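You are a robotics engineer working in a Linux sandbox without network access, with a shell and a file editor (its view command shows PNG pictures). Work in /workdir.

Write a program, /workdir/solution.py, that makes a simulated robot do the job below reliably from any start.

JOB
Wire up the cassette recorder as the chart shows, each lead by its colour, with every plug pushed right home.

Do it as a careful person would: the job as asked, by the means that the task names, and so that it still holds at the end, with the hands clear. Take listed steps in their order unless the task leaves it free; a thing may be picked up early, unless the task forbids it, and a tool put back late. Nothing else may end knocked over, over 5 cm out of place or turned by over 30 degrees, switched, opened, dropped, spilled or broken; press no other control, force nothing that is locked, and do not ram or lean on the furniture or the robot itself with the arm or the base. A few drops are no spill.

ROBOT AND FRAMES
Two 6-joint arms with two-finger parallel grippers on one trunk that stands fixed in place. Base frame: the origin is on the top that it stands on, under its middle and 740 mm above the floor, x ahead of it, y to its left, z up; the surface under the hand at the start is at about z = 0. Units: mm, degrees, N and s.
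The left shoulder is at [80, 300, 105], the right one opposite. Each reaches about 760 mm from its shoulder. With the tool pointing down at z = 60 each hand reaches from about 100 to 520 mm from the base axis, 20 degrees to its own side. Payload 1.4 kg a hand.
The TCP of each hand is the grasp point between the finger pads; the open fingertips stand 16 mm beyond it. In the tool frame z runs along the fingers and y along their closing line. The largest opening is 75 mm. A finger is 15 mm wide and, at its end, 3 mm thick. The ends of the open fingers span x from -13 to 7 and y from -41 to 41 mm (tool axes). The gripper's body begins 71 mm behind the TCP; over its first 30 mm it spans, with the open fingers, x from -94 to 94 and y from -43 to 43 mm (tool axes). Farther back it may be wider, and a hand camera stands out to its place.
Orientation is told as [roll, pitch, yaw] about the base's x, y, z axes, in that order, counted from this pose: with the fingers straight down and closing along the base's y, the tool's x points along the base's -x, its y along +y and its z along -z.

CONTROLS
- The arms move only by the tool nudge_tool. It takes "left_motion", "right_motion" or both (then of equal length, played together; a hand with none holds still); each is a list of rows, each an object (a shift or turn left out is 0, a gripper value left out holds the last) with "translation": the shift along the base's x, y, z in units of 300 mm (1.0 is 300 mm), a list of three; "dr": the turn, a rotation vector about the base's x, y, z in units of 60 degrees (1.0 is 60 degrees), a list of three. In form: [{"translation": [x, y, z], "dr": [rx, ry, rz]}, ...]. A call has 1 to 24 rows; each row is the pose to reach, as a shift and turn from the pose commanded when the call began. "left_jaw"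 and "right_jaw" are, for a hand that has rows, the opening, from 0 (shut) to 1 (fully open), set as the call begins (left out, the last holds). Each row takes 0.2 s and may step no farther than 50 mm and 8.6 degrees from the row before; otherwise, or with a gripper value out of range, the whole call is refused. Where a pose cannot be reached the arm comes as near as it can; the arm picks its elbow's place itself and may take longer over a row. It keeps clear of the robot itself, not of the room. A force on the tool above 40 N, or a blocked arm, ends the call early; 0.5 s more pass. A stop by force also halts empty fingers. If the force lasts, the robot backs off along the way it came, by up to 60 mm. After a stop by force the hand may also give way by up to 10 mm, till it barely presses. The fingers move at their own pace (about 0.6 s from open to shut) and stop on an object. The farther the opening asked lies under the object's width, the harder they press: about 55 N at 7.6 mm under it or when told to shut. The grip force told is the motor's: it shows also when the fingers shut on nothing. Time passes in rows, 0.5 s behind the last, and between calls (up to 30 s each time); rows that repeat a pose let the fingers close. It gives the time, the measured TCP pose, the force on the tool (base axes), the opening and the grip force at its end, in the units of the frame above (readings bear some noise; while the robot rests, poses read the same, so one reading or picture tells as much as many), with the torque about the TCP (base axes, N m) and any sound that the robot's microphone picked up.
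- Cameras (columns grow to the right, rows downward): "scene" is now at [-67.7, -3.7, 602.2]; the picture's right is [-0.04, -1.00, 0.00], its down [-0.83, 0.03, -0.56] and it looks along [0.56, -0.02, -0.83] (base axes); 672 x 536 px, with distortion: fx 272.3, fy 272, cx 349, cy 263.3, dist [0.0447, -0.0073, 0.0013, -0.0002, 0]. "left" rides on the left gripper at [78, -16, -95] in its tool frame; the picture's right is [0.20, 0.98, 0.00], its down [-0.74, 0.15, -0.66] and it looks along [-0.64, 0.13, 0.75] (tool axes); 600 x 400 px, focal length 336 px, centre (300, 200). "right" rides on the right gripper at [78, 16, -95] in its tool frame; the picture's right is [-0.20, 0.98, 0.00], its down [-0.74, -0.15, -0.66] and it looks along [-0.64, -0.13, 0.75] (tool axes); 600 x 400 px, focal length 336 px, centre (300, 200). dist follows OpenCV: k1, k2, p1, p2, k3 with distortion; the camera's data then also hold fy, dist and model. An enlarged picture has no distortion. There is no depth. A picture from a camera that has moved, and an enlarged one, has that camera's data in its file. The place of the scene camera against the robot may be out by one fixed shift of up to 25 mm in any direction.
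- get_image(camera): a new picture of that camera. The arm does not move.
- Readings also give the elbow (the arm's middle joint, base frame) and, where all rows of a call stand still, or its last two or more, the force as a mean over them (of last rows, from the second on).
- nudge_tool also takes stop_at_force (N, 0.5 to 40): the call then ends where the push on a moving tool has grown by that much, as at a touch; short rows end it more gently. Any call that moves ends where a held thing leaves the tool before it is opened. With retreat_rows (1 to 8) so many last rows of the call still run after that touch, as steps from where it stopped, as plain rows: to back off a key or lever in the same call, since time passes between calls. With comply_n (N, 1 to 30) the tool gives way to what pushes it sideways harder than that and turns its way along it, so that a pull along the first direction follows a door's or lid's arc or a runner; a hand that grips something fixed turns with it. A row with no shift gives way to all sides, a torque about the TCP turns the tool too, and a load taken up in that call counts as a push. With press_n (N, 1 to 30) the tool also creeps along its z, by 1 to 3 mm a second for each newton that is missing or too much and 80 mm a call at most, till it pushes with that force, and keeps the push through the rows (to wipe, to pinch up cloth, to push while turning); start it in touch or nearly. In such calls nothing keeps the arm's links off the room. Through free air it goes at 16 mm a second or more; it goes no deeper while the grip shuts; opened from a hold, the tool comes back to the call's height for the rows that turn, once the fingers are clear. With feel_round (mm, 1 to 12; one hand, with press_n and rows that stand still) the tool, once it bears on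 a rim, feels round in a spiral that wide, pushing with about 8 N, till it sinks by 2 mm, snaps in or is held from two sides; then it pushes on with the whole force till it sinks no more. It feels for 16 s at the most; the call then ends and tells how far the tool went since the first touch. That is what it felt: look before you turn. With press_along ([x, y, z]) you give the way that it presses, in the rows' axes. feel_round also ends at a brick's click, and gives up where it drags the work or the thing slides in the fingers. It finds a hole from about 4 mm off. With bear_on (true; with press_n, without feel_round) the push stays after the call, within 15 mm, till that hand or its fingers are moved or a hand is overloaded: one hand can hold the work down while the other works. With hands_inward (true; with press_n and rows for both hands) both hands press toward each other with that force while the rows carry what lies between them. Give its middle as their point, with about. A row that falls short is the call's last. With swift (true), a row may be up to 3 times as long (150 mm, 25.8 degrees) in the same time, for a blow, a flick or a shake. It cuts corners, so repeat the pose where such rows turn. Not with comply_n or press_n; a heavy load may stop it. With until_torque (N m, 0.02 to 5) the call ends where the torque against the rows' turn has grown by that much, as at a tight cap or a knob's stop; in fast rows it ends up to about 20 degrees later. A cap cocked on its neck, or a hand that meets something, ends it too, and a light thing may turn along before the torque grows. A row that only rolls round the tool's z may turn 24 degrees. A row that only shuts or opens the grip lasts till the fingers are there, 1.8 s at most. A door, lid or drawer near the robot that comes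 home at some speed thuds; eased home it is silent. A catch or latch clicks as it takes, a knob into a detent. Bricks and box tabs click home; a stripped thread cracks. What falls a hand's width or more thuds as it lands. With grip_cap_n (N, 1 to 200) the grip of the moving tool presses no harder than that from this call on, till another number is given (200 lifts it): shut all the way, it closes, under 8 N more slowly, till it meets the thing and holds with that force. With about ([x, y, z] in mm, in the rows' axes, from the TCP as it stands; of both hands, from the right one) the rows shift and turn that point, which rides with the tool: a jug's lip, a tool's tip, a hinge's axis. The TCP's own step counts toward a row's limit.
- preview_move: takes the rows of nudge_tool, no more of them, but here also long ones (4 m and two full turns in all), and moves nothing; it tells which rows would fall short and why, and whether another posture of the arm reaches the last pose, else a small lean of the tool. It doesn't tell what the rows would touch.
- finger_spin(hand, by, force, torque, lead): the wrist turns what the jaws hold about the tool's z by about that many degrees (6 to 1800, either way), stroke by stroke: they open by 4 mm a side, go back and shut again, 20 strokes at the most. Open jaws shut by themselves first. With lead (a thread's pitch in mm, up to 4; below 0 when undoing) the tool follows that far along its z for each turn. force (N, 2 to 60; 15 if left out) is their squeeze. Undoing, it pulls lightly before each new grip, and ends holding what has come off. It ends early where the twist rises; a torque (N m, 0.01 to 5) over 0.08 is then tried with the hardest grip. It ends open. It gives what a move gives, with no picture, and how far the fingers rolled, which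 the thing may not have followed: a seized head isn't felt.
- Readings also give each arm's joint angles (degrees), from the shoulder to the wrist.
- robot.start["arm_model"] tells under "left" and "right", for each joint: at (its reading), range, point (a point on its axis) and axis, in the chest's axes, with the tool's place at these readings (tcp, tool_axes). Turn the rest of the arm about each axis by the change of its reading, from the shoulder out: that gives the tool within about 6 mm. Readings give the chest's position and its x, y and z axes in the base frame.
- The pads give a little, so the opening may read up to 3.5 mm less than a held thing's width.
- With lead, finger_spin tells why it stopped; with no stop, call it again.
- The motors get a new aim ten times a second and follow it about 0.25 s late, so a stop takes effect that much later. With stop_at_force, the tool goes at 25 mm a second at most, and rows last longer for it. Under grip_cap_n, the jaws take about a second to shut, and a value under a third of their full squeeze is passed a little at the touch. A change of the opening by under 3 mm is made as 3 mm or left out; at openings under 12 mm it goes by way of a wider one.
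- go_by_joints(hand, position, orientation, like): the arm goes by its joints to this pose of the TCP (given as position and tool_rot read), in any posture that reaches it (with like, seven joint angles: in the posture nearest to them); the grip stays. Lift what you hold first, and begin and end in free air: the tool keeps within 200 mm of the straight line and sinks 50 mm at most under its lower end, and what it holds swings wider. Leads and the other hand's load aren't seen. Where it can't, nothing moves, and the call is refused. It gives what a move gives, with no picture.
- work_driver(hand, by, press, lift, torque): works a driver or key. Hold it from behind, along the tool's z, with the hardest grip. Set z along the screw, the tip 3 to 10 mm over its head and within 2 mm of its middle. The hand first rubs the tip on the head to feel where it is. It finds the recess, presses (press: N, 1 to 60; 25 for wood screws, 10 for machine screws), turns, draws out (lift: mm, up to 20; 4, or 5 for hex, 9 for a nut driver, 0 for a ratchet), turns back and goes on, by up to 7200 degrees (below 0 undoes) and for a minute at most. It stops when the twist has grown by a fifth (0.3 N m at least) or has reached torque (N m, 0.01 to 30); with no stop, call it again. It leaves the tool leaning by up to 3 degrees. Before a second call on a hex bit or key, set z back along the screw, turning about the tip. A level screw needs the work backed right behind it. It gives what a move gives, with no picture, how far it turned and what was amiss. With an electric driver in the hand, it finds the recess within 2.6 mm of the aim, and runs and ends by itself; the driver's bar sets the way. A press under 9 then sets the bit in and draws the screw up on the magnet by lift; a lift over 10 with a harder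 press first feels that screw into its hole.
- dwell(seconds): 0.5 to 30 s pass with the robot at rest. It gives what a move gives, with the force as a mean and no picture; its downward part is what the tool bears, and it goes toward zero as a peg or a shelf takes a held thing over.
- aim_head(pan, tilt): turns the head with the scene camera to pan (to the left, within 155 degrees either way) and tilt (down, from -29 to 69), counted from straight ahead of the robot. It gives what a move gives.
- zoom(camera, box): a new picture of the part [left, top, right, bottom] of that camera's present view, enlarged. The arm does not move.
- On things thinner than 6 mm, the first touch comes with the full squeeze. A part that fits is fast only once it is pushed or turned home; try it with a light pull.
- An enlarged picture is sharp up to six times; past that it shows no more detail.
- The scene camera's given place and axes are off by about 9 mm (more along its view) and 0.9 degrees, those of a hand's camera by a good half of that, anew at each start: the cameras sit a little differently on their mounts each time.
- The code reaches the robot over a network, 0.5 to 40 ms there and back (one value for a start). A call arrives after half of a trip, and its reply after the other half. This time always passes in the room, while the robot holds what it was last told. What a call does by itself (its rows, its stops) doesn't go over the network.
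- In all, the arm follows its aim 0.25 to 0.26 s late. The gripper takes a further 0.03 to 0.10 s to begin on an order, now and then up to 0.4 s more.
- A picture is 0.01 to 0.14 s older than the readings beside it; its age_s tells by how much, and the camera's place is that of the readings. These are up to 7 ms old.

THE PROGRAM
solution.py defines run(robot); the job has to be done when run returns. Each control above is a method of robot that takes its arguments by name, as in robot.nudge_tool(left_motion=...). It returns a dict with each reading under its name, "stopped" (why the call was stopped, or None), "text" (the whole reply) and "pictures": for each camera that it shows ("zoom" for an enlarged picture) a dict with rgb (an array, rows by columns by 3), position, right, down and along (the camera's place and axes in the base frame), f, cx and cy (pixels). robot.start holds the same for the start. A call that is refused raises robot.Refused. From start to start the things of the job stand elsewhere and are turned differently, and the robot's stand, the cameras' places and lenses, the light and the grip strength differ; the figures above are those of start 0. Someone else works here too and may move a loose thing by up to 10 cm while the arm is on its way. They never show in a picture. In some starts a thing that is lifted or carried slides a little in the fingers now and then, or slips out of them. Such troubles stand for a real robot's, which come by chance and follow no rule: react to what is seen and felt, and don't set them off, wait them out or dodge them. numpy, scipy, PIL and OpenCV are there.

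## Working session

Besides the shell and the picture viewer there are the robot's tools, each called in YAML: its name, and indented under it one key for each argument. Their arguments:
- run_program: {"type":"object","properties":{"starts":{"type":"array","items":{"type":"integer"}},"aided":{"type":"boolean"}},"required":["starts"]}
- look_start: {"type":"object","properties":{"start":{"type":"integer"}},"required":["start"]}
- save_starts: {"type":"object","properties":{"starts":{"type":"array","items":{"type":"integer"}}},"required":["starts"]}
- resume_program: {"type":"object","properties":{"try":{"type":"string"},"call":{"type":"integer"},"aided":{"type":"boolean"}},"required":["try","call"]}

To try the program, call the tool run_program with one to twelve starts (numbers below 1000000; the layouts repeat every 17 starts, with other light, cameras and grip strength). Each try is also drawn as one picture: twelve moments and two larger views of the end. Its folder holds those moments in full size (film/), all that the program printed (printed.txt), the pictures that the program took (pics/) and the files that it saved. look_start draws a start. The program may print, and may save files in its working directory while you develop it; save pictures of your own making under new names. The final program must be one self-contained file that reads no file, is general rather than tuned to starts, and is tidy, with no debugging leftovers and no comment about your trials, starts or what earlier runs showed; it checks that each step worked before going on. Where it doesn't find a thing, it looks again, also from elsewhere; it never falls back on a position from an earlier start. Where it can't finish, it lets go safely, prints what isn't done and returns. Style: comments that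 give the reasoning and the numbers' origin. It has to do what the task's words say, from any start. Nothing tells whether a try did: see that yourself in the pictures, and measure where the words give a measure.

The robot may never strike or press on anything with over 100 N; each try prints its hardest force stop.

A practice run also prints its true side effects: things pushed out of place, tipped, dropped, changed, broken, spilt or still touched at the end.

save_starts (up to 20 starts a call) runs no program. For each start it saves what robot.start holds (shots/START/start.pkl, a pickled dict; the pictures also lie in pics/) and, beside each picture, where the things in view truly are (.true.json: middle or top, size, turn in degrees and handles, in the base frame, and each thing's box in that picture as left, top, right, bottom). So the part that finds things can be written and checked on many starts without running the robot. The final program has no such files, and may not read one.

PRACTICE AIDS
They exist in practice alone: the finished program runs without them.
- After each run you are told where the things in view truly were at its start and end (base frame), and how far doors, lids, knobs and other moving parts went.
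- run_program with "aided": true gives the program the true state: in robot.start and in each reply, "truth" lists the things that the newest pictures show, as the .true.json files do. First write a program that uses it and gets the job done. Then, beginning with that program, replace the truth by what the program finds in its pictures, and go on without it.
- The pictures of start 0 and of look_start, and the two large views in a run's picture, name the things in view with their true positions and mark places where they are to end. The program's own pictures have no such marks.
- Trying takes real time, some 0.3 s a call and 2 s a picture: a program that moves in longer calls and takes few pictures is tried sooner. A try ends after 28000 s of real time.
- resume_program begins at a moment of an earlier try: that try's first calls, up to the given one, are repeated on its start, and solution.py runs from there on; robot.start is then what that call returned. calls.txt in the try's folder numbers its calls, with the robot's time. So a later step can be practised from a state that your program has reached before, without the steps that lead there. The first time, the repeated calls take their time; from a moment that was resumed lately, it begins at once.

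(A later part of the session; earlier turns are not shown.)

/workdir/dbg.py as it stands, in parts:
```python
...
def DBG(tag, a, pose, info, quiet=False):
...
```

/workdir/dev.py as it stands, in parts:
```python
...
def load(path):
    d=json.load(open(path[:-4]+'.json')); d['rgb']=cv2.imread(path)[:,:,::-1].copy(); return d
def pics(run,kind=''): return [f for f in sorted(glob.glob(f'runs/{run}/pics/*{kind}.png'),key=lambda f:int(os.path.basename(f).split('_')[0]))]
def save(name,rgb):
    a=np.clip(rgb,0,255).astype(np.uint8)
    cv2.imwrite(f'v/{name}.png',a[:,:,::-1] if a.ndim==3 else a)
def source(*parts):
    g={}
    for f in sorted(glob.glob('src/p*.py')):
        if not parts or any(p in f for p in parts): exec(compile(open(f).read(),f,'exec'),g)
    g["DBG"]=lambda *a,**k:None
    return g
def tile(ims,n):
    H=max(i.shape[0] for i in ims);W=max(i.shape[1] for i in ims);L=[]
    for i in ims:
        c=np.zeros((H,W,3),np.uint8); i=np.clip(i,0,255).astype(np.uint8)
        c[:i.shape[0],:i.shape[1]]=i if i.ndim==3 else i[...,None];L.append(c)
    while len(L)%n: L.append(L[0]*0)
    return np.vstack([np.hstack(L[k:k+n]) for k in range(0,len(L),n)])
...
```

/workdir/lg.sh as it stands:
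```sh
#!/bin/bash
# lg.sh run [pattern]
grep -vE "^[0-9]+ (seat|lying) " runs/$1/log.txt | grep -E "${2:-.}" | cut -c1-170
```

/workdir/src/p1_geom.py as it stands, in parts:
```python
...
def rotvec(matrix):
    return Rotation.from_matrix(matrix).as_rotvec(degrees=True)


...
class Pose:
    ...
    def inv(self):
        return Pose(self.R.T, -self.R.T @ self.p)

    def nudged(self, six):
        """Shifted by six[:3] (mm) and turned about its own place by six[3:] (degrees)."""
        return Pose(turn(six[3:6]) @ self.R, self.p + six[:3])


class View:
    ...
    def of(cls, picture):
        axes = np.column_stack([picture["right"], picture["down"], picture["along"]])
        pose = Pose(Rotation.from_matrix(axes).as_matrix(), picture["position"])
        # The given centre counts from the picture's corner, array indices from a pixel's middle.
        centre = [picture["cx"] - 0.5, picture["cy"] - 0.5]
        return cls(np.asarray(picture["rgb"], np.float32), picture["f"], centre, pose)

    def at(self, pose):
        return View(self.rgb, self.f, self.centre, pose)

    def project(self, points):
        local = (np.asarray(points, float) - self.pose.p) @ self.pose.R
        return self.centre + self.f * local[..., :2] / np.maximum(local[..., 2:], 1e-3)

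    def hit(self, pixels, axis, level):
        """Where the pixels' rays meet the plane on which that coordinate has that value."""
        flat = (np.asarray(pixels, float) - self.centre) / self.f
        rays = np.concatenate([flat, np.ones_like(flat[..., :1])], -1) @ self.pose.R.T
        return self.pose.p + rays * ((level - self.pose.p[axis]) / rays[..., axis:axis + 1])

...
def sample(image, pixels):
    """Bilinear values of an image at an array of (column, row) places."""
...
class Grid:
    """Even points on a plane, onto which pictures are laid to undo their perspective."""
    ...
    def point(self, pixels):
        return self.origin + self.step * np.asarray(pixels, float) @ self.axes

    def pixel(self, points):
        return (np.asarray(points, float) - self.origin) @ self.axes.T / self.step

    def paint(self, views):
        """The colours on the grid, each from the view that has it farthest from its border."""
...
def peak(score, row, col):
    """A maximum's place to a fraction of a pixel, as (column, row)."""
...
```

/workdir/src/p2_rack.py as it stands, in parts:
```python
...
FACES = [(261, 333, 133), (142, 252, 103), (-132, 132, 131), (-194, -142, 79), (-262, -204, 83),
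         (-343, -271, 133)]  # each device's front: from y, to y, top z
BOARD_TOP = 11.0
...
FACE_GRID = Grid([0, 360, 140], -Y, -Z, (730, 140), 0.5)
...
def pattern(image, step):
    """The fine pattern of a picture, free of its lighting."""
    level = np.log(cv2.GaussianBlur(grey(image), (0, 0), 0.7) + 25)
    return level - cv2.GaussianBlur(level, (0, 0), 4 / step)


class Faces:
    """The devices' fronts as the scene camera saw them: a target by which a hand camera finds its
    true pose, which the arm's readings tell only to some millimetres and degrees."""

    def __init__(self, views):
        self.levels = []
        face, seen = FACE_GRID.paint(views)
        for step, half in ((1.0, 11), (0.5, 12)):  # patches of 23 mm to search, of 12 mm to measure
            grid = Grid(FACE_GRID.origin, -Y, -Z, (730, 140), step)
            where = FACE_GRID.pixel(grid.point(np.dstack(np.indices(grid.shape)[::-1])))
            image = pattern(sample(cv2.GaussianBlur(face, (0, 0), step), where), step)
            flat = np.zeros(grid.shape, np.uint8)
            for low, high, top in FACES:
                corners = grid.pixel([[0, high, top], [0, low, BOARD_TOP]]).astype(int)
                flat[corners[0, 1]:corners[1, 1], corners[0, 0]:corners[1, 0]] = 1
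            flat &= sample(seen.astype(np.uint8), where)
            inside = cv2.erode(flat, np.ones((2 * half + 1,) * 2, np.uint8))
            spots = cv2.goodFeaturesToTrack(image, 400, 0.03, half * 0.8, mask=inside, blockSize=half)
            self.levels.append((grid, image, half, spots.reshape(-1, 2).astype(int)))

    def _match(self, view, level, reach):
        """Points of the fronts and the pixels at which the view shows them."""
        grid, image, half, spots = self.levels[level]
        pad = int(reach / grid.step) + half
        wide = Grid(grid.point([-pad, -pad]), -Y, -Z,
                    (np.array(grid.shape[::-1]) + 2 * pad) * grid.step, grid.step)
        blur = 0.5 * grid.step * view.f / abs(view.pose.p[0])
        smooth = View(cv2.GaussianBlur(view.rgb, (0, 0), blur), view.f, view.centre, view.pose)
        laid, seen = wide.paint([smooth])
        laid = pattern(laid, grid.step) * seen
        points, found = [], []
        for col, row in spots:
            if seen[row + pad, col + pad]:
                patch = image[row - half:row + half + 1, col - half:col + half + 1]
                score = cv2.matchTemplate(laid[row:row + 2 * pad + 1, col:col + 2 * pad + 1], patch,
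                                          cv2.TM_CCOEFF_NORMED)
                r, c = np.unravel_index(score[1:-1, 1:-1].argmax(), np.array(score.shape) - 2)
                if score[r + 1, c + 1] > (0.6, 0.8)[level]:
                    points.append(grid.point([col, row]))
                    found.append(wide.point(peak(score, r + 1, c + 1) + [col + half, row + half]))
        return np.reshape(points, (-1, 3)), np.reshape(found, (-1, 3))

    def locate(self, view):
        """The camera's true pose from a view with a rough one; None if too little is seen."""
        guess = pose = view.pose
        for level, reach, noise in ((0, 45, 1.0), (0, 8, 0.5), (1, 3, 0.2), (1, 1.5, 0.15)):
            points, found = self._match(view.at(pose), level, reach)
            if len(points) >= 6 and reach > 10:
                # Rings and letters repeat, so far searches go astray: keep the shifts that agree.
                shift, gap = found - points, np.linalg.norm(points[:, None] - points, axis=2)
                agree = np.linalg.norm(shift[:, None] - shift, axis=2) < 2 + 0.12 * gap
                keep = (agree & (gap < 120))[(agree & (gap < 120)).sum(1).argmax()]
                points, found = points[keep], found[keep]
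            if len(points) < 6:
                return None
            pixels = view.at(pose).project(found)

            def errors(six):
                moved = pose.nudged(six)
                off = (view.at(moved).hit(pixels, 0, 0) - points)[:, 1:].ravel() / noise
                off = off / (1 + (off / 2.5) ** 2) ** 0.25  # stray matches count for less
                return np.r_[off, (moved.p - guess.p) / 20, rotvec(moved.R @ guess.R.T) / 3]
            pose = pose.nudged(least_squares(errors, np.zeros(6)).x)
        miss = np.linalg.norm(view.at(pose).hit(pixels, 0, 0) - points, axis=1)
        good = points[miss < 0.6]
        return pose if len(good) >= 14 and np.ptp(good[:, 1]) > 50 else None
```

```bash
cd /workdir && ./lg.sh 015_start0 | sed -n 120,330p | grep -vE " (held|enter) "
```

```text
300 down (([-3.3, -5.3, -1.6]), ([-10.6,  -0.2,  12.7]))
314 stop (right, None, ["right hand out of reach, approached as far as the arm can: row 1 (row 1: the arm would meet the robots body; short by 4.0 mm and 0.0 degrees)"])
315 stop (right, None, ["right hand out of reach, approached as far as the arm can: row 1 (row 1: the arm would meet the robots body; short by 23.0 mm and 0.0 degrees)"])
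316 stop (right, None, ["right hand out of reach, approached as far as the arm can: row 1 (row 1: the arm would meet the robots body; short by 45.0 mm and 3.0 degrees)"])
335 table (gaps, 1:0.1 4:0.7 5:9.4 9:12.3, loose, 6)
336 plan (black, ([ -97.4, -115.2,    6. ]), 28, 7, right, 0.03, 0.38)
337 near (([ 5.9, -0.3, -1.4]), (0.4), 0.3)
338 down (([ 0.6, -0.5,  1.9]), ([-6.7, -1.7,  6.8]))
359 table (gaps, 1:0.2 4:0.7 5:9.4 9:11.4, loose, 8)
360 plan (black, ([-119.3, -115.6,    6. ]), 7, 7, right, 0.0, 0.33)
361 near (([ 4.9, -0.4, -1.2]), (1.0), 0.31)
362 down (([2.8, 2.4, 2.6]), ([-2.9,  0.6,  5.5]))
383 table (gaps, 1:0.2 4:0.7 5:9.4 9:11.6, loose, 8)
384 plan (black, ([-103.3,  -88.1,    6. ]), 5, 7, right, 0.0, 0.28)
385 near (([ 2.9, -0.4, -0.4]), (0.0), 0.33)
386 down (([2. , 2. , 1.5]), ([-1.5,  0.3,  2.5]))
411 table (gaps, 1:0.2 4:0.7 5:9.5 9:11.0, loose, 8)
412 plan (black, ([-103.9,  -65.2,    6. ]), 11, 7, right, 0.0, 0.27)
413 near (([21.7, -0.6,  2.4]), (-5.8), 0.26)
432 table (gaps, 1:0.2 4:0.7 5:9.4 9:11.2, loose, 8)
433 plan (green, ([ -47.2, -301.9,    6. ]), 21, 11, right, 0.5, 1.63)
434 near (([-3.8,  0.2,  1.3]), (0.1), 0.47)
435 down (([ 1.4, -1.3,  0.1]), ([0. , 0.6, 0.4]))
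461 table (gaps, 1:0.2 4:0.5 5:9.4 9:11.2, loose, 8)
462 plan (green, ([ -65. , -243.8,    6. ]), 12, 8, right, 0.32, 1.35)
463 near (([-3.9,  0.5,  1.4]), (-0.1), 0.5)
464 down (([ 2.3, -0.7, -0.5]), ([-0.4, -0.4,  1.6]))
496 table (gaps, 1:0.2 4:0.5 5:9.4 9:11.3, loose, 8)
497 plan (green, ([-100. , -218.6,    6. ]), 1, 8, right, 0.0, 0.38)
498 near (([-3.2,  0.4,  1.1]), (0.4), 0.47)
499 down (([ 2.2,  0.3, -0.5]), ([-1.9, -1.1,  2.7]))
531 table (gaps, 1:0.2 4:0.6 5:9.4 9:11.4, loose, 8)
532 plan (green, ([ -74.3, -274.8,    6. ]), -21, 11, right, 0.0, 0.22)
533 near (([-4.9,  0.2,  2.3]), (0.3), 0.5)
534 down (([2.9, 1.6, 1.5]), ([0.4, 0.2, 0.9]))
560 table (gaps, 1:0.2 4:0.7 5:9.4 9:11.3, loose, 8)
561 plan (green, ([ -82.8, -299. ,    6. ]), -4, 11, right, 0.27, 1.03)
562 near (([-4.6,  0.2,  2.7]), (-0.6), 0.52)
563 down (([ 1.7,  0.5, -0.3]), ([ 0.3, -0.1,  1. ]))
571 stop (right, None, ["right hand out of reach, approached as far as the arm can: row 1 (row 1: the arm would meet the robots body; short by 14.0 mm and 0.0 degrees)"])
572 stop (right, None, ["right hand out of reach, approached as far as the arm can: row 1 (row 1: the arm would meet the robots body; short by 24.0 mm and 0.0 degrees)"])
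573 stop (right, None, ["right hand out of reach, approached as far as the arm can: row 1 (row 1: the arm would meet the robots body; short by 40.0 mm and 2.0 degrees)"])
592 table (gaps, 1:0.2 4:0.7 5:9.5 9:11.3, loose, 8)
593 plan (green, ([ -96.3, -146.4,    6. ]), 38, 8, None, 0.33, 1.25)
594 plan (red, ([-103.4,  135.8,    6. ]), 48, 2, None, 0.0, 1.79)
595 shift (left, ([-55., 165.,   6.]), 0, 20, 0)
596 near (([-5.3, -0.4,  4.6]), (0.6), 0.32)
597 down (([ 0.1, -1.5, -0.2]), ([-0.2,  0.8,  0.2]))
616 table (gaps, 1:0.2 4:0.3 5:9.5 9:11.3, loose, 8)
617 plan (red, ([-54.2, 173.5,   6. ]), 38, 2, left, 0.0, 0.16)
618 near (([ 1.9,  0.5, -0.8]), (-0.5), 0.27)
619 down (([-0.1, -3.3,  1.7]), ([ 0.1, -0.8,  2.4]))
623 push (12N:-8.0 15N:-5.3 22N:-3.6 26N:-3.6 29N:-3.6 eased -3.6, [])
642 table (gaps, 1:0.2 2:-0.3 4:0.2 5:9.5 9:11.3, loose, 7)
643 plan (green, ([ -96.3, -146.4,    6. ]), 38, 8, None, 0.33, 1.25)
644 plan (black, ([-103.9,  -65. ,    6. ]), 11, 7, left, 0.0, 1.82)
645 near (([-2.4, -5.4, -5.7]), (1.9), 0.17)
664 table (gaps, 1:0.1 2:0.3 4:0.2 5:9.6 9:11.3, loose, 7)
665 plan (green, ([ -96.3, -146.4,    6. ]), 38, 8, None, 0.33, 1.25)
666 plan (blue, ([-121.1,  248.7,    6. ]), -4, 3, left, 0.47, 1.88)
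667 near (([ 0.6, -0.1, -0. ]), (0.4), 0.31)
668 down (([ 1.3, -0.4,  0.6]), ([-2.9, -0.5,  3.7]))
672 push (11N:-8.1 17N:-4.0 22N:-3.9 26N:-3.9 30N:-3.9 eased -3.9, [])
691 table (gaps, 1:0.1 2:0.3 3:-0.9 4:0.2 5:9.4 9:11.3, loose, 6)
692 plan (green, ([ -96.2, -146.4,    6. ]), 38, 8, None, 0.32, 1.24)
693 plan (black, ([ -89.1, -211.2,    6. ]), -39, 10, None, 0.13, 2.12)
694 shift (right, ([ -70., -225.,    6.]), 0, 20, 0)
695 near (([ 1.8, -0.9, -0.9]), (-0.3), 0.34)
696 down (([0.6, 1. , 1.2]), ([ 0.2, -0.8,  4.1]))
715 table (gaps, 1:0.2 2:-0.3 3:-0.8 4:0.2 5:9.4 9:11.1, loose, 6)
716 plan (black, ([ -69.9, -225.9,    6. ]), -12, 10, right, 0.0, 0.19)
717 near (([ 0.2, -0. ,  0.2]), (0.4), 0.34)
718 down (([1.6, 0.8, 0.6]), ([-0.6,  0. ,  2.6]))
750 table (gaps, 1:0.2 2:-0.3 3:-0.8 4:0.2 5:9.4 9:11.3, loose, 6)
751 plan (green, ([ -94.6, -303.7,    6. ]), -22, 11, right, 0.0, 1.76)
752 near (([-5. ,  0.2,  2.7]), (0.9), 0.5)
753 down (([1.6, 0. , 0.9]), ([-0.1, -0.2,  0.2]))
762 stop (right, stopped in row 3 (right hand): the arm was blocked; the commanded pose is now the measured one, [])
763 push (15N:-5.0 19N:-0.1 22N:1.0 24N:2.2 -1N:-4.9 eased -4.9, [])
782 table (gaps, 1:0.2 2:-0.3 3:-0.8 4:0.2 5:9.5 9:11.5 11:1.4, loose, 5)
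783 plan (yellow, ([-132.6,  -26.6,    6. ]), 76, 6, np.False_, 0.37, 1.95)
784 shift (right, ([-130.,  -30.,    6.]), 0, 20, 0)
785 near (([-1.9,  0.8,  1.8]), (-0.2), 0.39)
786 down (([ 3.4, -8.3,  2.4]), ([-1.6, -0.3, -0.8]))
805 table (gaps, 1:0.2 2:-0.3 3:-0.8 4:0.2 5:9.5 9:11.6 11:1.6, loose, 5)
806 plan (black, ([ -61.6, -244.6,    6. ]), -11, 10, right, 0.0, 0.5)
807 near (([ 4.1,  0.8, -0.6]), (1.0), 0.32)
808 down (([9. , 2.1, 1.4]), ([-0.7,  0. ,  1.1]))
829 table (gaps, 1:0.2 2:-0.3 3:-0.8 4:0.2 5:9.4 9:11.7 11:1.6, loose, 5)
830 plan (yellow, ([-122.8,  -20.3,    6. ]), 54, 6, right, 0.4, 2.02)
831 near (([-5.6,  0.6,  2.1]), (-0.6), 0.43)
832 down (([ 5.2, -6.3,  1. ]), ([-0.4,  0.5,  0.6]))
836 push (16N:-7.4 19N:-4.9 27N:-3.4 32N:-3.3 34N:-3.3 eased -3.3, [])
855 table (gaps, 1:0.2 2:-0.3 3:-0.8 4:0.1 5:9.5 6:0.2 9:11.6 11:1.6, loose, 4)
856 plan (green, ([-104.5, -123.3,    6. ]), 66, 8, right, 0.39, 1.5)
857 near (([15.9, -0.1, -8.2]), (-1.2), 0.21)
876 table (gaps, 1:0.1 2:-0.3 3:-0.8 4:0.2 5:9.4 6:0.2 9:11.6 11:1.6, loose, 4)
877 plan (black, ([ -56. , -258.9,    6. ]), -12, 10, right, 0.0, 2.17)
878 near (([-2.3, -0. ,  0.7]), (-0.2), 0.34)
879 down (([8. , 3. , 0.9]), ([ 0.2, -0.3,  1.1]))
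900 table (gaps, 1:0.2 2:-0.3 3:-0.8 4:0.2 5:9.4 6:-0.0 9:11.6 11:1.6, loose, 4)
901 plan (black, ([ -52.8, -270.7,    6. ]), -15, 10, right, 0.0, 2.18)
902 near (([ 0.7, -0.2, -0.1]), (0.3), 0.29)
903 down (([8.1, 3.1, 1.7]), ([-0.9, -0.8,  0.8]))
924 table (gaps, 1:0.2 2:-0.3 3:-0.8 4:0.2 5:9.5 6:0.0 9:11.6 11:1.7, loose, 4)
```

```bash
cd /workdir && for d in runs/009_* runs/011_* runs/015_start0; do echo $d $(stat -c '%y' $d/solution.py $d/printed.txt $d/film.png | cut -c12-19) $(ls -tr $d/pics | head -1 | xargs -I{} stat -c '%y' $d/pics/{} | cut -c12-19) $(tail -1 $d/calls.txt | cut -c1-60); done; head -60 runs/015_start0/calls.txt | cut -c1-150
```

```text
runs/009_start11 21:14:29 21:14:29 00:00:00 00:00:00 10 7.6 s zoom
runs/009_start15 21:14:30 21:14:30 00:00:00 00:00:00 10 7.3 s zoom
runs/009_start2 21:14:37 21:14:37 00:00:00 00:00:00 10 7.2 s zoom
runs/009_start3 21:14:29 21:14:29 00:00:00 00:00:00 10 7.5 s zoom
runs/009_start7 21:14:29 21:14:29 00:00:00 00:00:00 10 7.6 s zoom
runs/011_start0 21:21:17 21:21:17 00:00:00 00:00:00 59 108.1 s nudge_tool
runs/011_start4 21:21:17 21:21:17 00:00:00 00:00:00 59 101.9 s nudge_tool
runs/011_start9 21:21:17 21:21:17 00:00:00 00:00:00 59 105.5 s nudge_tool
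runs/015_start0 21:53:05 22:58:57 00:00:00 00:00:00 4477 2281.7 s nudge_tool
1 0.1 s zoom
2 1.8 s nudge_tool
3 3.7 s nudge_tool
4 3.7 s zoom
5 5.6 s nudge_tool
6 7.5 s nudge_tool
7 8.6 s aim_head
8 8.6 s get_image
9 8.6 s zoom
10 8.6 s zoom
11 8.6 s zoom
12 8.9 s zoom
13 8.9 s zoom
14 8.9 s zoom
15 11.6 s nudge_tool
16 12.7 s nudge_tool
17 12.7 s get_image
18 14.3 s nudge_tool
19 16.2 s nudge_tool
20 17.7 s nudge_tool
21 18.9 s nudge_tool
22 18.9 s get_image
23 20.5 s nudge_tool
24 22.0 s nudge_tool
25 22.0 s zoom
26 22.0 s zoom
27 22.0 s zoom
28 22.0 s zoom
29 23.2 s preview_move
30 25.3 s nudge_tool
31 26.6 s nudge_tool
32 26.6 s get_image
33 29.6 s nudge_tool
34 29.6 s get_image
35 29.9 s zoom
36 32.5 s nudge_tool
37 34.9 s nudge_tool
38 36.6 s nudge_tool
39 37.9 s nudge_tool
40 37.9 s zoom
41 39.2 s nudge_tool
42 40.5 s nudge_tool
43 40.5 s get_image
44 43.8 s nudge_tool
45 43.8 s zoom
46 44.0 s get_image
47 46.9 s nudge_tool
48 46.9 s get_image
49 49.1 s nudge_tool
50 49.1 s get_image
51 52.8 s nudge_tool
52 52.8 s get_image
53 53.1 s get_image
54 56.3 s nudge_tool
55 56.3 s zoom
56 56.5 s get_image
57 59.3 s nudge_tool
58 59.3 s get_image
59 61.5 s nudge_tool
60 61.5 s get_image
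```

```bash
cd /workdir && grep -n "" runs/015_start0/calls.txt | awk -F: '{print $2}' | grep -v preview | awk '{print $1,$2,$4}' > /tmp/c.txt; ls runs/015_start0/pics | grep json | sort -n | sed -n 1,5p; python3 - <<'E'
from dev import *
fs=pics('015_start0','right')
out=[]
for f in fs:
    d=json.load(open(f[:-4]+'.json'))
    p=np.array(d['position'])
    if p[1]<-325 and p[0]>200 and p[2]<85: out.append((f,p))
for f,p in out: print(f,p)
ims=[load(f)['rgb'] for f,p in out[-4:]]
save('a',tile(ims,2))
E
```

```text
000_left.json
000_right.json
000_scene.json
001_zoom.json
004_zoom.json
runs/015_start0/pics/905_right.png [ 212.2 -393.3   55.3]
runs/015_start0/pics/917_right.png [ 231.1 -340.8   61.5]
runs/015_start0/pics/919_right.png [ 233.4 -342.5   61.3]
runs/015_start0/pics/921_right.png [ 237.5 -341.    59.8]
runs/015_start0/pics/924_right.png [ 232.  -340.3   59.6]
runs/015_start0/pics/926_right.png [ 231.8 -341.    60.4]
runs/015_start0/pics/928_right.png [ 237.7 -342.    61.5]
runs/015_start0/pics/932_right.png [ 232. -341.   61.]
runs/015_start0/pics/934_right.png [ 233.3 -341.    62.2]
runs/015_start0/pics/936_right.png [ 238.2 -342.2   63. ]
runs/015_start0/pics/939_right.png [ 233.7 -342.3   62.2]
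runs/015_start0/pics/941_right.png [ 231.8 -340.5   59.2]
runs/015_start0/pics/943_right.png [ 237.  -341.1   59.6]
runs/015_start0/pics/946_right.png [ 230.9 -340.6   60. ]
runs/015_start0/pics/948_right.png [ 233.3 -339.4   62.5]
runs/015_start0/pics/950_right.png [ 238.2 -340.6   60.5]
runs/015_start0/pics/953_right.png [ 231.5 -341.6   60.2]
runs/015_start0/pics/955_right.png [ 234.1 -342.6   61.3]
runs/015_start0/pics/957_right.png [ 236.7 -342.    60.9]
runs/015_start0/pics/1162_right.png [ 214.1 -335.5   82.7]
runs/015_start0/pics/1165_right.png [ 231.  -342.2   59.7]
runs/015_start0/pics/1167_right.png [ 235.  -341.6   54.5]
runs/015_start0/pics/1169_right.png [ 239.2 -342.3   53.8]
runs/015_start0/pics/1172_right.png [ 232.2 -342.8   54.8]
runs/015_start0/pics/1174_right.png [ 232.2 -341.    52.2]
runs/015_start0/pics/1176_right.png [ 238.7 -342.2   53.4]
runs/015_start0/pics/1179_right.png [ 233.6 -342.7   54.2]
runs/015_start0/pics/1181_right.png [ 232.5 -341.2   53.8]
runs/015_start0/pics/1183_right.png [ 238.3 -341.5   54.8]
runs/015_start0/pics/1186_right.png [ 232.6 -341.3   53.8]
runs/015_start0/pics/1188_right.png [ 233.6 -341.5   53.7]
runs/015_start0/pics/1190_right.png [ 236.4 -341.8   51.8]
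runs/015_start0/pics/1193_right.png [ 230.  -341.3   52.2]
runs/015_start0/pics/1195_right.png [ 233.6 -340.6   53.9]
runs/015_start0/pics/1197_right.png [ 237.8 -339.7   55. ]
runs/015_start0/pics/1201_right.png [ 231.6 -340.7   54.3]
runs/015_start0/pics/1203_right.png [ 234.  -343.2   60.8]
runs/015_start0/pics/1205_right.png [ 239.  -342.    61.2]
runs/015_start0/pics/1232_right.png [ 212.5 -339.9   83. ]
runs/015_start0/pics/1235_right.png [ 230.6 -340.6   58.9]
runs/015_start0/pics/1237_right.png [ 233.4 -342.3   59.4]
runs/015_start0/pics/1239_right.png [ 238.7 -342.    60.5]
runs/015_start0/pics/1242_right.png [ 232.4 -341.8   58.9]
runs/015_start0/pics/1244_right.png [ 232.8 -341.4   60.3]
runs/015_start0/pics/1246_right.png [ 238.1 -341.8   58. ]
runs/015_start0/pics/1249_right.png [ 233.1 -341.5   58.9]
runs/015_start0/pics/1251_right.png [ 232.8 -341.4   60.9]
runs/015_start0/pics/1253_right.png [ 237.  -342.3   61. ]
runs/015_start0/pics/1256_right.png [ 231.9 -341.8   60.1]
runs/015_start0/pics/1258_right.png [ 233.9 -341.8   58.7]
runs/015_start0/pics/1260_right.png [ 236.1 -341.8   56.6]
runs/015_start0/pics/1263_right.png [ 230.4 -341.7   59.5]
runs/015_start0/pics/1265_right.png [ 234.  -340.    59.1]
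runs/015_start0/pics/1268_right.png [ 237.3 -340.3   58.5]
runs/015_start0/pics/1271_right.png [ 230.7 -342.2   58.8]
runs/015_start0/pics/1273_right.png [ 231.9 -341.5   52.9]
runs/015_start0/pics/1275_right.png [ 237.5 -343.1   54.1]
runs/015_start0/pics/2205_right.png [ 214.2 -338.2   84.5]
runs/015_start0/pics/2208_right.png [ 232.3 -341.7   60.5]
runs/015_start0/pics/2210_right.png [ 231.2 -343.6   58.2]
runs/015_start0/pics/2212_right.png [ 237.9 -341.3   59.4]
runs/015_start0/pics/2215_right.png [ 232.1 -341.4   59.7]
runs/015_start0/pics/2218_right.png [ 231.8 -342.3   59. ]
runs/015_start0/pics/2220_right.png [ 238.1 -342.6   58.3]
runs/015_start0/pics/2223_right.png [ 231.8 -341.6   58.9]
runs/015_start0/pics/2225_right.png [ 231.5 -341.4   60.2]
runs/015_start0/pics/2227_right.png [ 237.8 -343.    60.1]
runs/015_start0/pics/2230_right.png [ 231.7 -343.    59.5]
runs/015_start0/pics/2232_right.png [ 233.3 -342.    58.7]
runs/015_start0/pics/2234_right.png [ 237.1 -343.    58.5]
runs/015_start0/pics/2237_right.png [ 231.4 -343.1   59. ]
runs/015_start0/pics/2239_right.png [ 231.2 -340.6   58.5]
runs/015_start0/pics/2241_right.png [ 236.7 -341.2   58.3]
runs/015_start0/pics/2244_right.png [ 231.1 -342.1   59.3]
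runs/015_start0/pics/2246_right.png [ 232.3 -343.6   59.1]
runs/015_start0/pics/2248_right.png [ 237.8 -343.9   59.5]
runs/015_start0/pics/2250_right.png [ 246.6 -341.2   59.6]
runs/015_start0/pics/2251_right.png [ 246.6 -341.1   59.6]
runs/015_start0/pics/2253_right.png [ 250.5 -339.5   60.7]
runs/015_start0/pics/2255_right.png [ 255.2 -339.8   60.8]
runs/015_start0/pics/2257_right.png [ 256.3 -339.6   61. ]
runs/015_start0/pics/2259_right.png [ 257.4 -339.4   61.5]
runs/015_start0/pics/2261_right.png [ 250.9 -340.1   63.1]
runs/015_start0/pics/2262_right.png [ 251.  -340.1   63. ]
```

View /workdir/v/a.png

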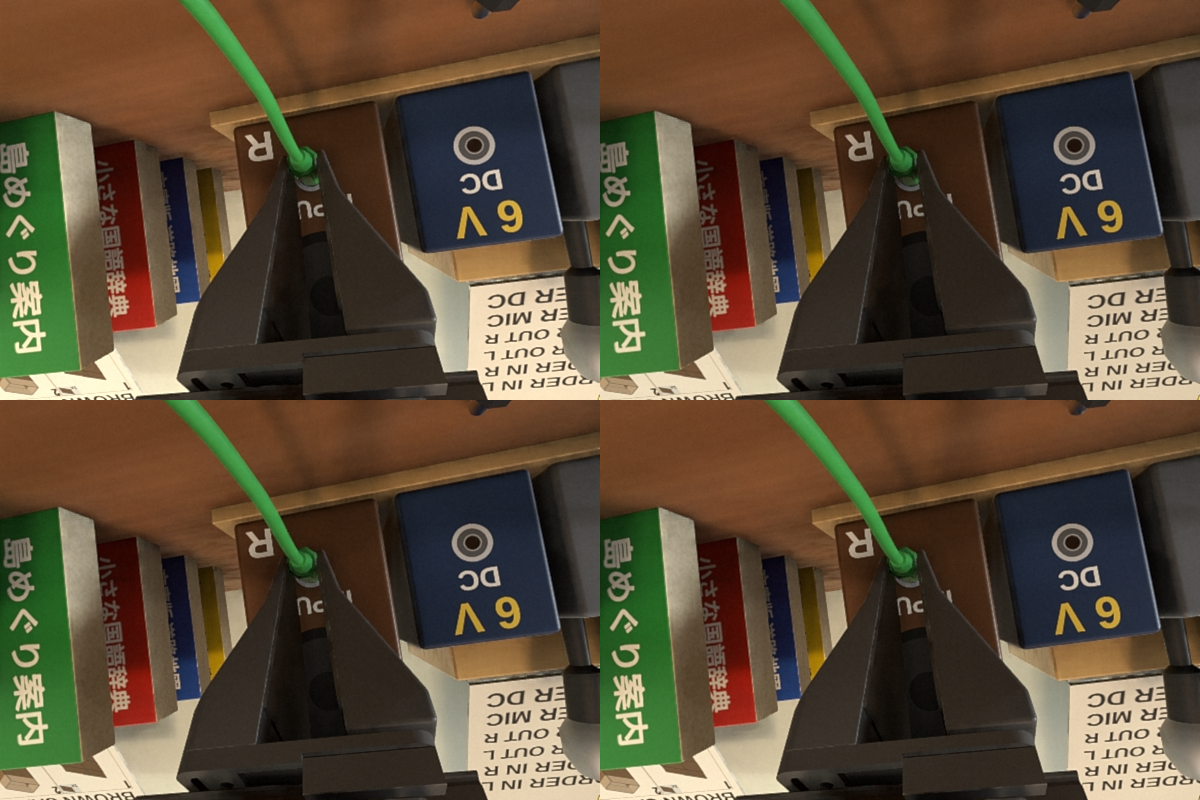

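```bash
cd /workdir && cat >> dev.py <<'E'
def rebuild(g,run):
    """Scene camera pose, face views and base frame of a run, from its first pictures."""
    View,Pose=g['View'],g['Pose']
    fs=pics(run); i=[k for k,f in enumerate(fs) if f.endswith('_scene.png') and not os.path.basename(f).startswith('000')][0]
    cam=View.of(load(fs[i])); zs=[View.of(load(f)).at(cam.pose) for f in fs[i+1:i+7]]
    pose=g['find_rack'](zs[:3]); views=[v.at(pose) for v in zs[3:]]
    pose=g['refine_scene_pose'](views,pose)
    rack=cam.pose@pose.inv()
    base=Pose(g['turn'](g['rotvec'](rack.R)*g['Z']),rack.p*[1,1,0]).inv()
    return cam.at(pose),[v.at(pose) for v in views],base
E
cat > t.py <<'E'
from dev import *
g=source(); globals().update({k:v for k,v in g.items() if not k.startswith('__')})
cam,views,base=rebuild(g,'015_start0')
face,seen=FACE_GRID.paint(views)
F=Faces(views)
im=face.copy()
grid,_,half,spots=F.levels[1]
for s in spots: cv2.circle(im,tuple(s),1,(255,0,0),-1)
print([len(l[3]) for l in F.levels])
save('a',np.vstack([face,im]))
import time
err=Pose(np.eye(3),np.zeros(3))
for f in pics('015_start0','right')[1:40]:
    v=View.of(load(f)); given=base@v.pose
    t=time.time()
    p=F.locate(v.at(Pose(err.R@given.R,given.p+err.p)))
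    if p: err=Pose(p.R@given.R.T,p.p-given.p)
    print(os.path.basename(f),given.p,p and err.p,p and rotvec(err.R),round(time.time()-t,2))
E
python3 t.py
```

```text
[95, 249]
024_right.png [-212.03 -184.46  110.9 ] [-7.97 -6.96 -0.09] [-2.33  1.63 -0.72] 0.33
036_right.png [-223.16  -29.4   100.  ] [ -1.51 -12.89  -2.54] [-3.79  0.28 -0.88] 0.37
038_right.png [-231.1   -26.41   59.4 ] [ -1.31 -13.11  -3.04] [-3.8   0.15 -0.75] 0.36
049_right.png [-198.34    4.06   97.3 ] [ -2.82 -11.75  -2.89] [-3.78  0.46 -0.54] 0.35
053_right.png [-181.04    4.51   65.7 ] [ -2.11 -12.67  -3.19] [-3.75  0.54 -0.73] 0.34
055_right.png [-178.54    4.64   65.5 ] [ -1.89 -12.68  -3.01] [-3.76  0.64 -0.71] 0.35
058_right.png [-173.44    4.82   67.1 ] [ -2.86 -12.34  -2.82] [-3.74  0.59 -0.5 ] 0.32
060_right.png [-166.23    4.12   67.4 ] [ -4.31 -11.77  -2.71] [-3.66  0.79 -0.36] 0.29
061_right.png [-166.23    4.12   67.3 ] [ -4.31 -11.77  -2.61] [-3.66  0.79 -0.36] 0.29
065_right.png [-179.74    4.33   65.5 ] [ -2.48 -12.17  -2.88] [-3.73  0.54 -0.65] 0.31
067_right.png [-179.34    4.43   65.1 ] [ -2.1  -12.52  -3.18] [-3.76  0.55 -0.72] 0.33
070_right.png [-173.05    5.02   67.2 ] [ -1.91 -12.54  -3.03] [-3.7   0.65 -0.75] 0.36
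072_right.png [-166.63    3.52   65.8 ] [ -4.1  -11.65  -2.72] [-3.66  0.77 -0.37] 0.34
073_right.png [-166.63    3.52   65.8 ] [ -4.1  -11.65  -2.72] [-3.65  0.77 -0.36] 0.33
077_right.png [-179.06    5.54   64.4 ] [ -2.07 -12.78  -3.15] [-3.77  0.59 -0.7 ] 0.34
079_right.png [-179.46    5.93   66.  ] [ -2.15 -12.89  -3.33] [-3.8   0.59 -0.76] 0.33
082_right.png [-173.34    4.72   67.1 ] [ -2.38 -12.26  -3.04] [-3.72  0.62 -0.68] 0.33
084_right.png [-166.61    2.32   66.1 ] [ -4.18 -11.66  -2.9 ] [-3.62  0.8  -0.38] 0.33
085_right.png [-166.61    2.32   66.1 ] [ -4.18 -11.68  -2.87] [-3.62  0.79 -0.37] 0.31
089_right.png [-179.03    4.04   65.  ] [ -2.14 -12.78  -3.04] [-3.73  0.58 -0.72] 0.31
091_right.png [-179.76    5.63   46.3 ] [ -1.91 -13.06  -4.64] [-3.82  0.49 -0.87] 0.35
094_right.png [-177.54    4.56   46.7 ] [ -2.73 -12.74  -4.18] [-3.81  0.49 -0.75] 0.33
096_right.png [-168.93    3.58   45.4 ] [ -3.92 -12.1   -4.24] [-3.76  0.66 -0.53] 0.3
097_right.png [-168.93    3.58   45.4 ] [ -3.92 -12.1   -4.24] [-3.77  0.66 -0.53] 0.3
101_right.png [-183.15    5.18   47.3 ] [ -1.74 -13.13  -4.78] [-3.85  0.43 -0.92] 0.3
103_right.png [-181.88    7.     48.5 ] [ -0.82 -12.61  -4.53] [-3.62  0.23 -0.96] 0.31
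106_right.png [-176.57    6.27   49.9 ] [ -1.77 -13.32  -4.68] [-3.82  0.51 -0.91] 0.31
108_right.png [-168.63    4.09   47.2 ] [ -3.95 -12.43  -4.41] [-3.79  0.68 -0.52] 0.32
109_right.png [-168.63    4.09   47.2 ] [ -3.94 -12.44  -4.41] [-3.79  0.68 -0.51] 0.33
113_right.png [-181.37    6.3    48.5 ] [ -2.3  -12.61  -4.83] [-3.84  0.4  -0.82] 0.34
115_right.png [-181.22    2.81   48.2 ] [ -1.93 -12.97  -4.37] [-3.81  0.48 -0.88] 0.33
117_right.png [-176.03    4.08   49.1 ] [ -3.14 -12.58  -4.39] [-3.8   0.52 -0.74] 0.32
120_right.png [-168.91    2.68   49.2 ] [ -4.   -12.24  -4.27] [-3.74  0.69 -0.5 ] 0.31
121_right.png [-168.91    2.68   49.2 ] [ -4.   -12.25  -4.27] [-3.75  0.69 -0.5 ] 0.31
139_right.png [-231.12   30.69  105.3 ] [ -0.16 -12.89  -3.66] [-4.02 -0.05 -0.83] 0.35
141_right.png [-233.63   31.56   62.  ] [  0.59 -13.43  -3.97] [-4.03 -0.02 -0.78] 0.36
152_right.png [-197.18   48.98   96.3 ] [ -1.93 -11.94  -3.87] [-3.94  0.23 -0.52] 0.33
155_right.png [-179.58   48.83   65.7 ] [ -1.17 -12.99  -3.94] [-3.9   0.32 -0.68] 0.3
157_right.png [-176.98   49.27   65.2 ] [ -0.78 -13.23  -4.03] [-3.91  0.33 -0.8 ] 0.33
```

View /workdir/v/a.png

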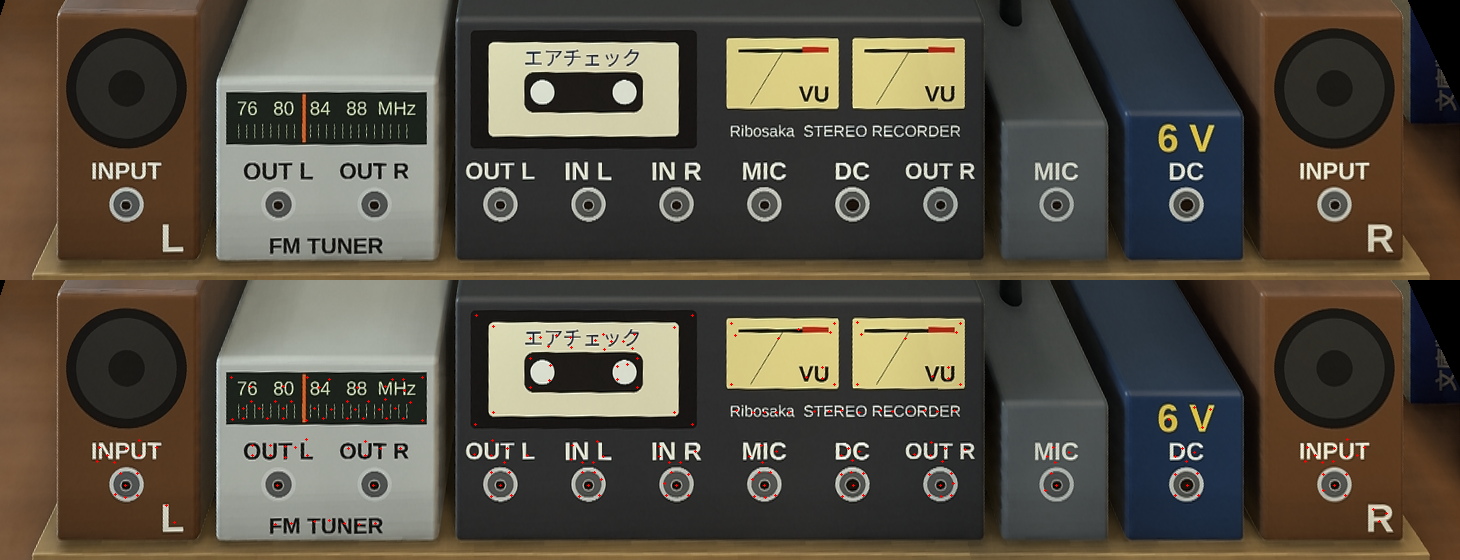

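```bash
cd /workdir && python3 - <<'E'
s=open('src/p2_rack.py').read()
i=s.index('class Faces:')
s=s[:i]+'''class Faces:
    """The devices' fronts as the scene camera saw them: a target by which a hand camera finds its
    true pose, which the arm's readings tell only to some millimetres and degrees."""

    def __init__(self, views):
        self.levels = []
        face, seen = FACE_GRID.paint(views)
        # Patches of 19 mm to search, and of 8 mm, which show between the fingers, to measure.
        for step, half in ((1.0, 9), (0.5, 8)):
            grid = Grid(FACE_GRID.origin, -Y, -Z, (730, 140), step)
            where = FACE_GRID.pixel(grid.point(np.dstack(np.indices(grid.shape)[::-1])))
            image = pattern(sample(cv2.GaussianBlur(face, (0, 0), step), where), step)
            flat = np.zeros(grid.shape, np.uint8)
            for low, high, top in FACES:
                corners = grid.pixel([[0, high, top], [0, low, BOARD_TOP]]).astype(int)
                flat[corners[0, 1]:corners[1, 1], corners[0, 0]:corners[1, 0]] = 1
            flat &= sample(seen.astype(np.uint8), where)
            inside = cv2.erode(flat, np.ones((2 * half + 1,) * 2, np.uint8))
            detail = (cv2.cornerMinEigenVal(image, 2 * half - 3) * inside)[::7, ::7]
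            spots = 7 * np.argwhere(detail > 0.1 * np.percentile(detail, 99))[:, ::-1]
            self.levels.append((grid, image, half, spots))

    def _match(self, view, level, reach):
        """Points of the fronts and the places on their plane at which the view shows them."""
        grid, image, half, spots = self.levels[level]
        pad = int(reach / grid.step) + half
        wide = Grid(grid.point([-pad, -pad]), -Y, -Z,
                    (np.array(grid.shape[::-1]) + 2 * pad) * grid.step, grid.step)
        blur = 0.5 * grid.step * view.f / abs(view.pose.p[0])
        smooth = View(cv2.GaussianBlur(view.rgb, (0, 0), blur), view.f, view.centre, view.pose)
        laid, seen = wide.paint([smooth])
        laid = pattern(laid, grid.step) * seen
        points, found = [], []
        for col, row in spots[seen[spots[:, 1] + pad, spots[:, 0] + pad]]:
            patch = image[row - half:row + half + 1, col - half:col + half + 1]
            score = cv2.matchTemplate(laid[row:row + 2 * pad + 1, col:col + 2 * pad + 1], patch,
                                      cv2.TM_CCOEFF_NORMED)
            r, c = np.unravel_index(score[1:-1, 1:-1].argmax(), np.array(score.shape) - 2)
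            if score[r + 1, c + 1] > (0.7, 0.87)[level]:
                points.append(grid.point([col, row]))
                found.append(wide.point(peak(score, r + 1, c + 1) + [col + half, row + half]))
        return np.reshape(points, (-1, 3)), np.reshape(found, (-1, 3))

    def locate(self, view, doubt):
        """The camera's true pose from a view whose pose may be out by about that much (mm), and by a
        degree for every 4 mm of it; None if too little is seen."""
        guess = pose = view.pose
        for level, reach, noise in ((0, min(8 + 4 * doubt, 45), 1.5), (0, 6, 0.8), (1, 3, 0.4), (1, 1.5, 0.3)):
            points, found = self._match(view.at(pose), level, reach)
            if len(points) and reach > 8:
                # Rings and letters repeat, so far searches go astray: keep the shifts that agree.
                shift, gap = found - points, np.linalg.norm(points[:, None] - points, axis=2)
                agree = (np.linalg.norm(shift[:, None] - shift, axis=2) < 2 + 0.1 * gap) & (gap < 120)
                keep = agree[agree.sum(1).argmax()]
                points, found = points[keep], found[keep]
            if len(points) < 5:
                continue
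            pixels = view.at(pose).project(found)

            def errors(six):
                moved = pose.nudged(six)
                off = (view.at(moved).hit(pixels, 0, 0) - points)[:, 1:].ravel() / noise
                off = off / (1 + off ** 2) ** 0.4  # stray matches count for less
                return np.r_[off, (moved.p - guess.p) / doubt, 4 * rotvec(moved.R @ guess.R.T) / doubt]
            pose = pose.nudged(least_squares(errors, np.zeros(6)).x)
        if len(points) < 5:
            return None
        good = points[np.linalg.norm(view.at(pose).hit(pixels, 0, 0) - points, axis=1) < 0.5]
        self.good = good  #DBG
        # A single word or ring might be one of its twins, unless the pose was nearly known.
        return pose if len(good) >= 25 and np.ptp(good[:, 1]) > min(5 * doubt, 60) else None


'''
open('src/p2_rack.py','w').write(s)
E
cat > t.py <<'E'
from dev import *
import sys,time
g=source(); globals().update({k:v for k,v in g.items() if not k.startswith('__')})
cam,views,base=rebuild(g,'015_start0')
face,seen=FACE_GRID.paint(views)
F=Faces(views)
ims=[]
for lv in (0,1):
    im=face.copy()
    for s in F.levels[lv][3]: cv2.circle(im,tuple(s*(2-lv)),1,(255,0,0),-1)
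    ims.append(im)
print([len(l[3]) for l in F.levels])
save('a',np.vstack(ims))
L=[]
fs=pics('015_start0','right')[1:]
num=lambda f:int(os.path.basename(f).split('_')[0])
for f in [f for f in fs if num(f)<62 or 880<num(f)<930 or 1150<num(f)<1175 or 2190<num(f)<2213 or 2245<num(f)<2263]:
    v=View.of(load(f)); given=base@v.pose
    d=[np.linalg.norm(q.p-given.p)+3*np.linalg.norm(rotvec(q.R@given.R.T)) for q,e in L]
    err,doubt=(L[np.argmin(d)][1],min(1.5+0.05*min(d),12)) if L else (Pose(np.eye(3),np.zeros(3)),15)
    t=time.time()
    p=F.locate(v.at(Pose(err.R@given.R,given.p+err.p)),doubt)
    if p: err=Pose(p.R@given.R.T,p.p-given.p); L.append((given,err))
    tip=p and p(given.inv()(given.p+[160,16,-20]))-(given.p+[160,16,-20])
    print(os.path.basename(f),given.p,round(doubt,1),len(F.good),p and err.p,p and rotvec(err.R),tip,round(time.time()-t,2))
E
python3 t.py
```

```text
[464, 1032]
024_right.png [-212.03 -184.46  110.9 ] 15 351 [-8.04 -7.   -0.29] [-2.32  1.57 -0.71] [-8.48 -9.89 -5.26] 0.47
036_right.png [-223.16  -29.4   100.  ] 10.9 574 [ -1.52 -12.84  -2.52] [-3.8   0.28 -0.89] [ -1.41 -16.71  -4.23] 0.61
038_right.png [-231.1   -26.41   59.4 ] 3.9 465 [ -1.33 -13.03  -2.89] [-3.81  0.19 -0.77] [ -1.21 -16.55  -4.36] 0.54
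049_right.png [-198.34    4.06   97.3 ] 5.0 471 [ -2.82 -11.75  -2.92] [-3.78  0.45 -0.54] [ -2.85 -14.64  -5.15] 0.5
053_right.png [-181.04    4.51   65.7 ] 3.4 398 [ -2.1  -12.57  -2.97] [-3.76  0.61 -0.75] [ -2.14 -16.06  -5.61] 0.48
055_right.png [-178.54    4.64   65.5 ] 1.7 397 [ -1.86 -12.55  -3.03] [-3.77  0.63 -0.75] [ -1.9  -16.05  -5.72] 0.45
058_right.png [-173.44    4.82   67.1 ] 1.8 413 [ -2.84 -12.25  -2.82] [-3.76  0.58 -0.52] [ -2.92 -15.1   -5.41] 0.47
060_right.png [-166.23    4.12   67.4 ] 1.9 389 [ -4.29 -11.67  -2.62] [-3.67  0.82 -0.39] [ -4.49 -14.14  -5.85] 0.46
061_right.png [-166.23    4.12   67.3 ] 1.5 390 [ -4.29 -11.68  -2.5 ] [-3.67  0.83 -0.38] [ -4.5  -14.13  -5.75] 0.46
889_right.png [-256.13  -66.28  102.8 ] 4.3 579 [ -1.92 -12.02  -2.4 ] [-3.69  0.17 -0.9 ] [ -1.77 -15.86  -3.79] 0.58
891_right.png [-258.11  -68.11   60.8 ] 3.7 440 [ -1.31 -12.83  -2.39] [-3.74  0.21 -0.9 ] [ -1.17 -16.71  -3.9 ] 0.54
903_right.png [-195.61 -331.84  100.7 ] 12 329 [-8.82 -3.68  1.24] [-0.27  1.47 -0.96] [-9.15 -6.47 -2.93] 0.42
905_right.png [-187.67 -341.72   55.3 ] 4.4 225 [-8.9  -3.81  1.14] [-0.28  1.51 -1.05] [-9.22 -6.85 -3.13] 0.35
914_right.png [-184.39 -291.77   92.3 ] 6.8 109 [-10.31  -3.5   -0.29] [-0.69  1.67 -1.15] [-10.68  -6.99  -5.11] 0.27
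917_right.png [-169.53 -288.96   61.5 ] 3.3 91 [-9.11 -3.02 -0.26] [-0.81  1.65 -0.87] [-9.53 -5.77 -5.08] 0.25
919_right.png [-167.2  -290.62   61.3 ] 1.8 80 [-9.51 -3.6  -0.5 ] [-0.75  1.69 -1.  ] [-9.92 -6.68 -5.4 ] 0.24
921_right.png [-163.12 -289.06   59.8 ] 1.8 83 [-9.52 -3.71 -0.38] [-0.78  1.67 -1.  ] [-9.92 -6.8  -5.22] 0.24
924_right.png [-168.63 -288.44   59.6 ] 1.7 82 [-9.36 -3.77 -0.36] [-0.78  1.65 -1.02] [-9.75 -6.93 -5.17] 0.23
926_right.png [-168.82 -289.15   60.4 ] 1.6 80 [-9.51 -3.77 -0.31] [-0.78  1.66 -0.99] [-9.91 -6.84 -5.15] 0.22
928_right.png [-162.91 -290.06   61.5 ] 1.7 82 [-9.26 -3.42 -0.38] [-0.76  1.67 -0.97] [-9.67 -6.44 -5.24] 0.24
1151_right.png [-209.85 -196.83  106.2 ] 5.2 151 [-8.77 -4.28 -0.59] [-1.78  2.02 -0.83] [-9.37 -7.32 -6.67] 0.28
1153_right.png [-205.99 -200.97   59.4 ] 4.1 137 [-8.65 -4.28  0.31] [-1.78  2.41 -0.68] [-9.47 -6.9  -6.86] 0.26
1162_right.png [-186.6 -283.9   82.7] 2.6 105 [-9.87 -2.65 -1.06] [-0.71  1.68 -0.98] [-10.28  -5.66  -5.93] 0.26
1165_right.png [-169.61 -290.36   59.7 ] 1.7 88 [-9.3  -2.84 -0.44] [-0.74  1.65 -0.93] [-9.71 -5.72 -5.22] 0.25
1167_right.png [-165.61 -289.7    54.5 ] 2.3 85 [-9.53 -3.75 -1.1 ] [-0.71  1.7  -1.13] [-9.92 -7.17 -6.02] 0.24
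1169_right.png [-161.4  -290.34   53.8 ] 1.8 86 [-9.6  -3.34 -1.03] [-0.75  1.72 -1.11] [-10.    -6.74  -6.01] 0.25
1172_right.png [-168.4  -290.94   54.8 ] 1.8 87 [-9.3  -3.19 -1.33] [-0.7   1.69 -1.02] [-9.7  -6.31 -6.22] 0.26
1174_right.png [-168.42 -289.14   52.2 ] 1.8 88 [-9.38 -3.1  -1.28] [-0.74  1.69 -1.06] [-9.78 -6.36 -6.18] 0.26
2194_right.png [-224.94 -225.95  102.6 ] 3.4 123 [-8.9  -3.27 -0.35] [-1.3   2.07 -0.8 ] [-9.53 -6.02 -6.46] 0.25
2196_right.png [-223.1  -228.72   58.8 ] 3.3 87 [-9.38 -3.99  0.16] [-1.29  2.41 -0.3 ] [-10.29  -5.37  -6.9 ] 0.25
2205_right.png [-186.46 -286.6    84.5 ] 1.8 101 [-9.95 -2.26 -0.87] [-0.62  1.63 -1.01] [-10.33  -5.32  -5.57] 0.26
2208_right.png [-168.31 -289.84   60.5 ] 1.6 86 [-9.27 -3.   -0.37] [-0.74  1.66 -0.93] [-9.69 -5.88 -5.19] 0.24
2210_right.png [-169.39 -291.75   58.2 ] 1.7 80 [-9.61 -3.53 -0.52] [-0.76  1.63 -1.06] [-9.98 -6.77 -5.25] 0.25
2212_right.png [-162.72 -289.36   59.4 ] 1.7 87 [-9.41 -3.49 -0.2 ] [-0.78  1.6  -0.99] [-9.78 -6.56 -4.87] 0.23
2246_right.png [-168.29 -291.74   59.1 ] 1.6 81 [-9.35 -3.65 -0.79] [-0.76  1.62 -0.98] [-9.74 -6.67 -5.5 ] 0.24
2248_right.png [-162.78 -291.96   59.5 ] 1.7 85 [-9.57 -4.25 -0.45] [-0.77  1.65 -1.12] [-9.94 -7.69 -5.24] 0.26
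2250_right.png [-154.02 -289.13   59.6 ] 2.0 87 [-10.36  -3.88  -0.63] [-0.9   1.8  -1.06] [-10.81  -7.18  -5.89] 0.24
2251_right.png [-154.02 -289.03   59.6 ] 1.5 87 [-10.25  -3.98  -0.59] [-0.89  1.82 -1.08] [-10.7   -7.36  -5.9 ] 0.24
2253_right.png [-150.15 -287.38   60.7 ] 1.8 87 [-11.69  -5.27  -0.75] [-0.99  1.94 -1.24] [-12.16  -9.12  -6.4 ] 0.25
2255_right.png [-145.44 -287.61   60.8 ] 1.8 83 [-12.61  -5.5   -1.43] [-1.06  2.22 -1.25] [-13.2   -9.4   -7.87] 0.24
2257_right.png [-144.35 -287.39   61.  ] 1.6 83 [-13.66  -5.66  -1.78] [-1.07  2.43 -1.26] [-14.35  -9.62  -8.83] 0.23
2259_right.png [-143.25 -287.18   61.5 ] 1.6 83 [-14.65  -5.85  -2.24] [-1.12  2.68 -1.28] [-15.46  -9.89  -9.97] 0.24
2261_right.png [-149.74 -287.97   63.1 ] 1.7 86 [-9.65 -4.51 -0.15] [-1.01  1.65 -0.99] [-10.05  -7.68  -5.  ] 0.24
2262_right.png [-149.64 -287.97   63.  ] 1.5 86 [-9.7  -4.65 -0.18] [-0.95  1.65 -0.99] [-10.09  -7.79  -5.01] 0.25
```

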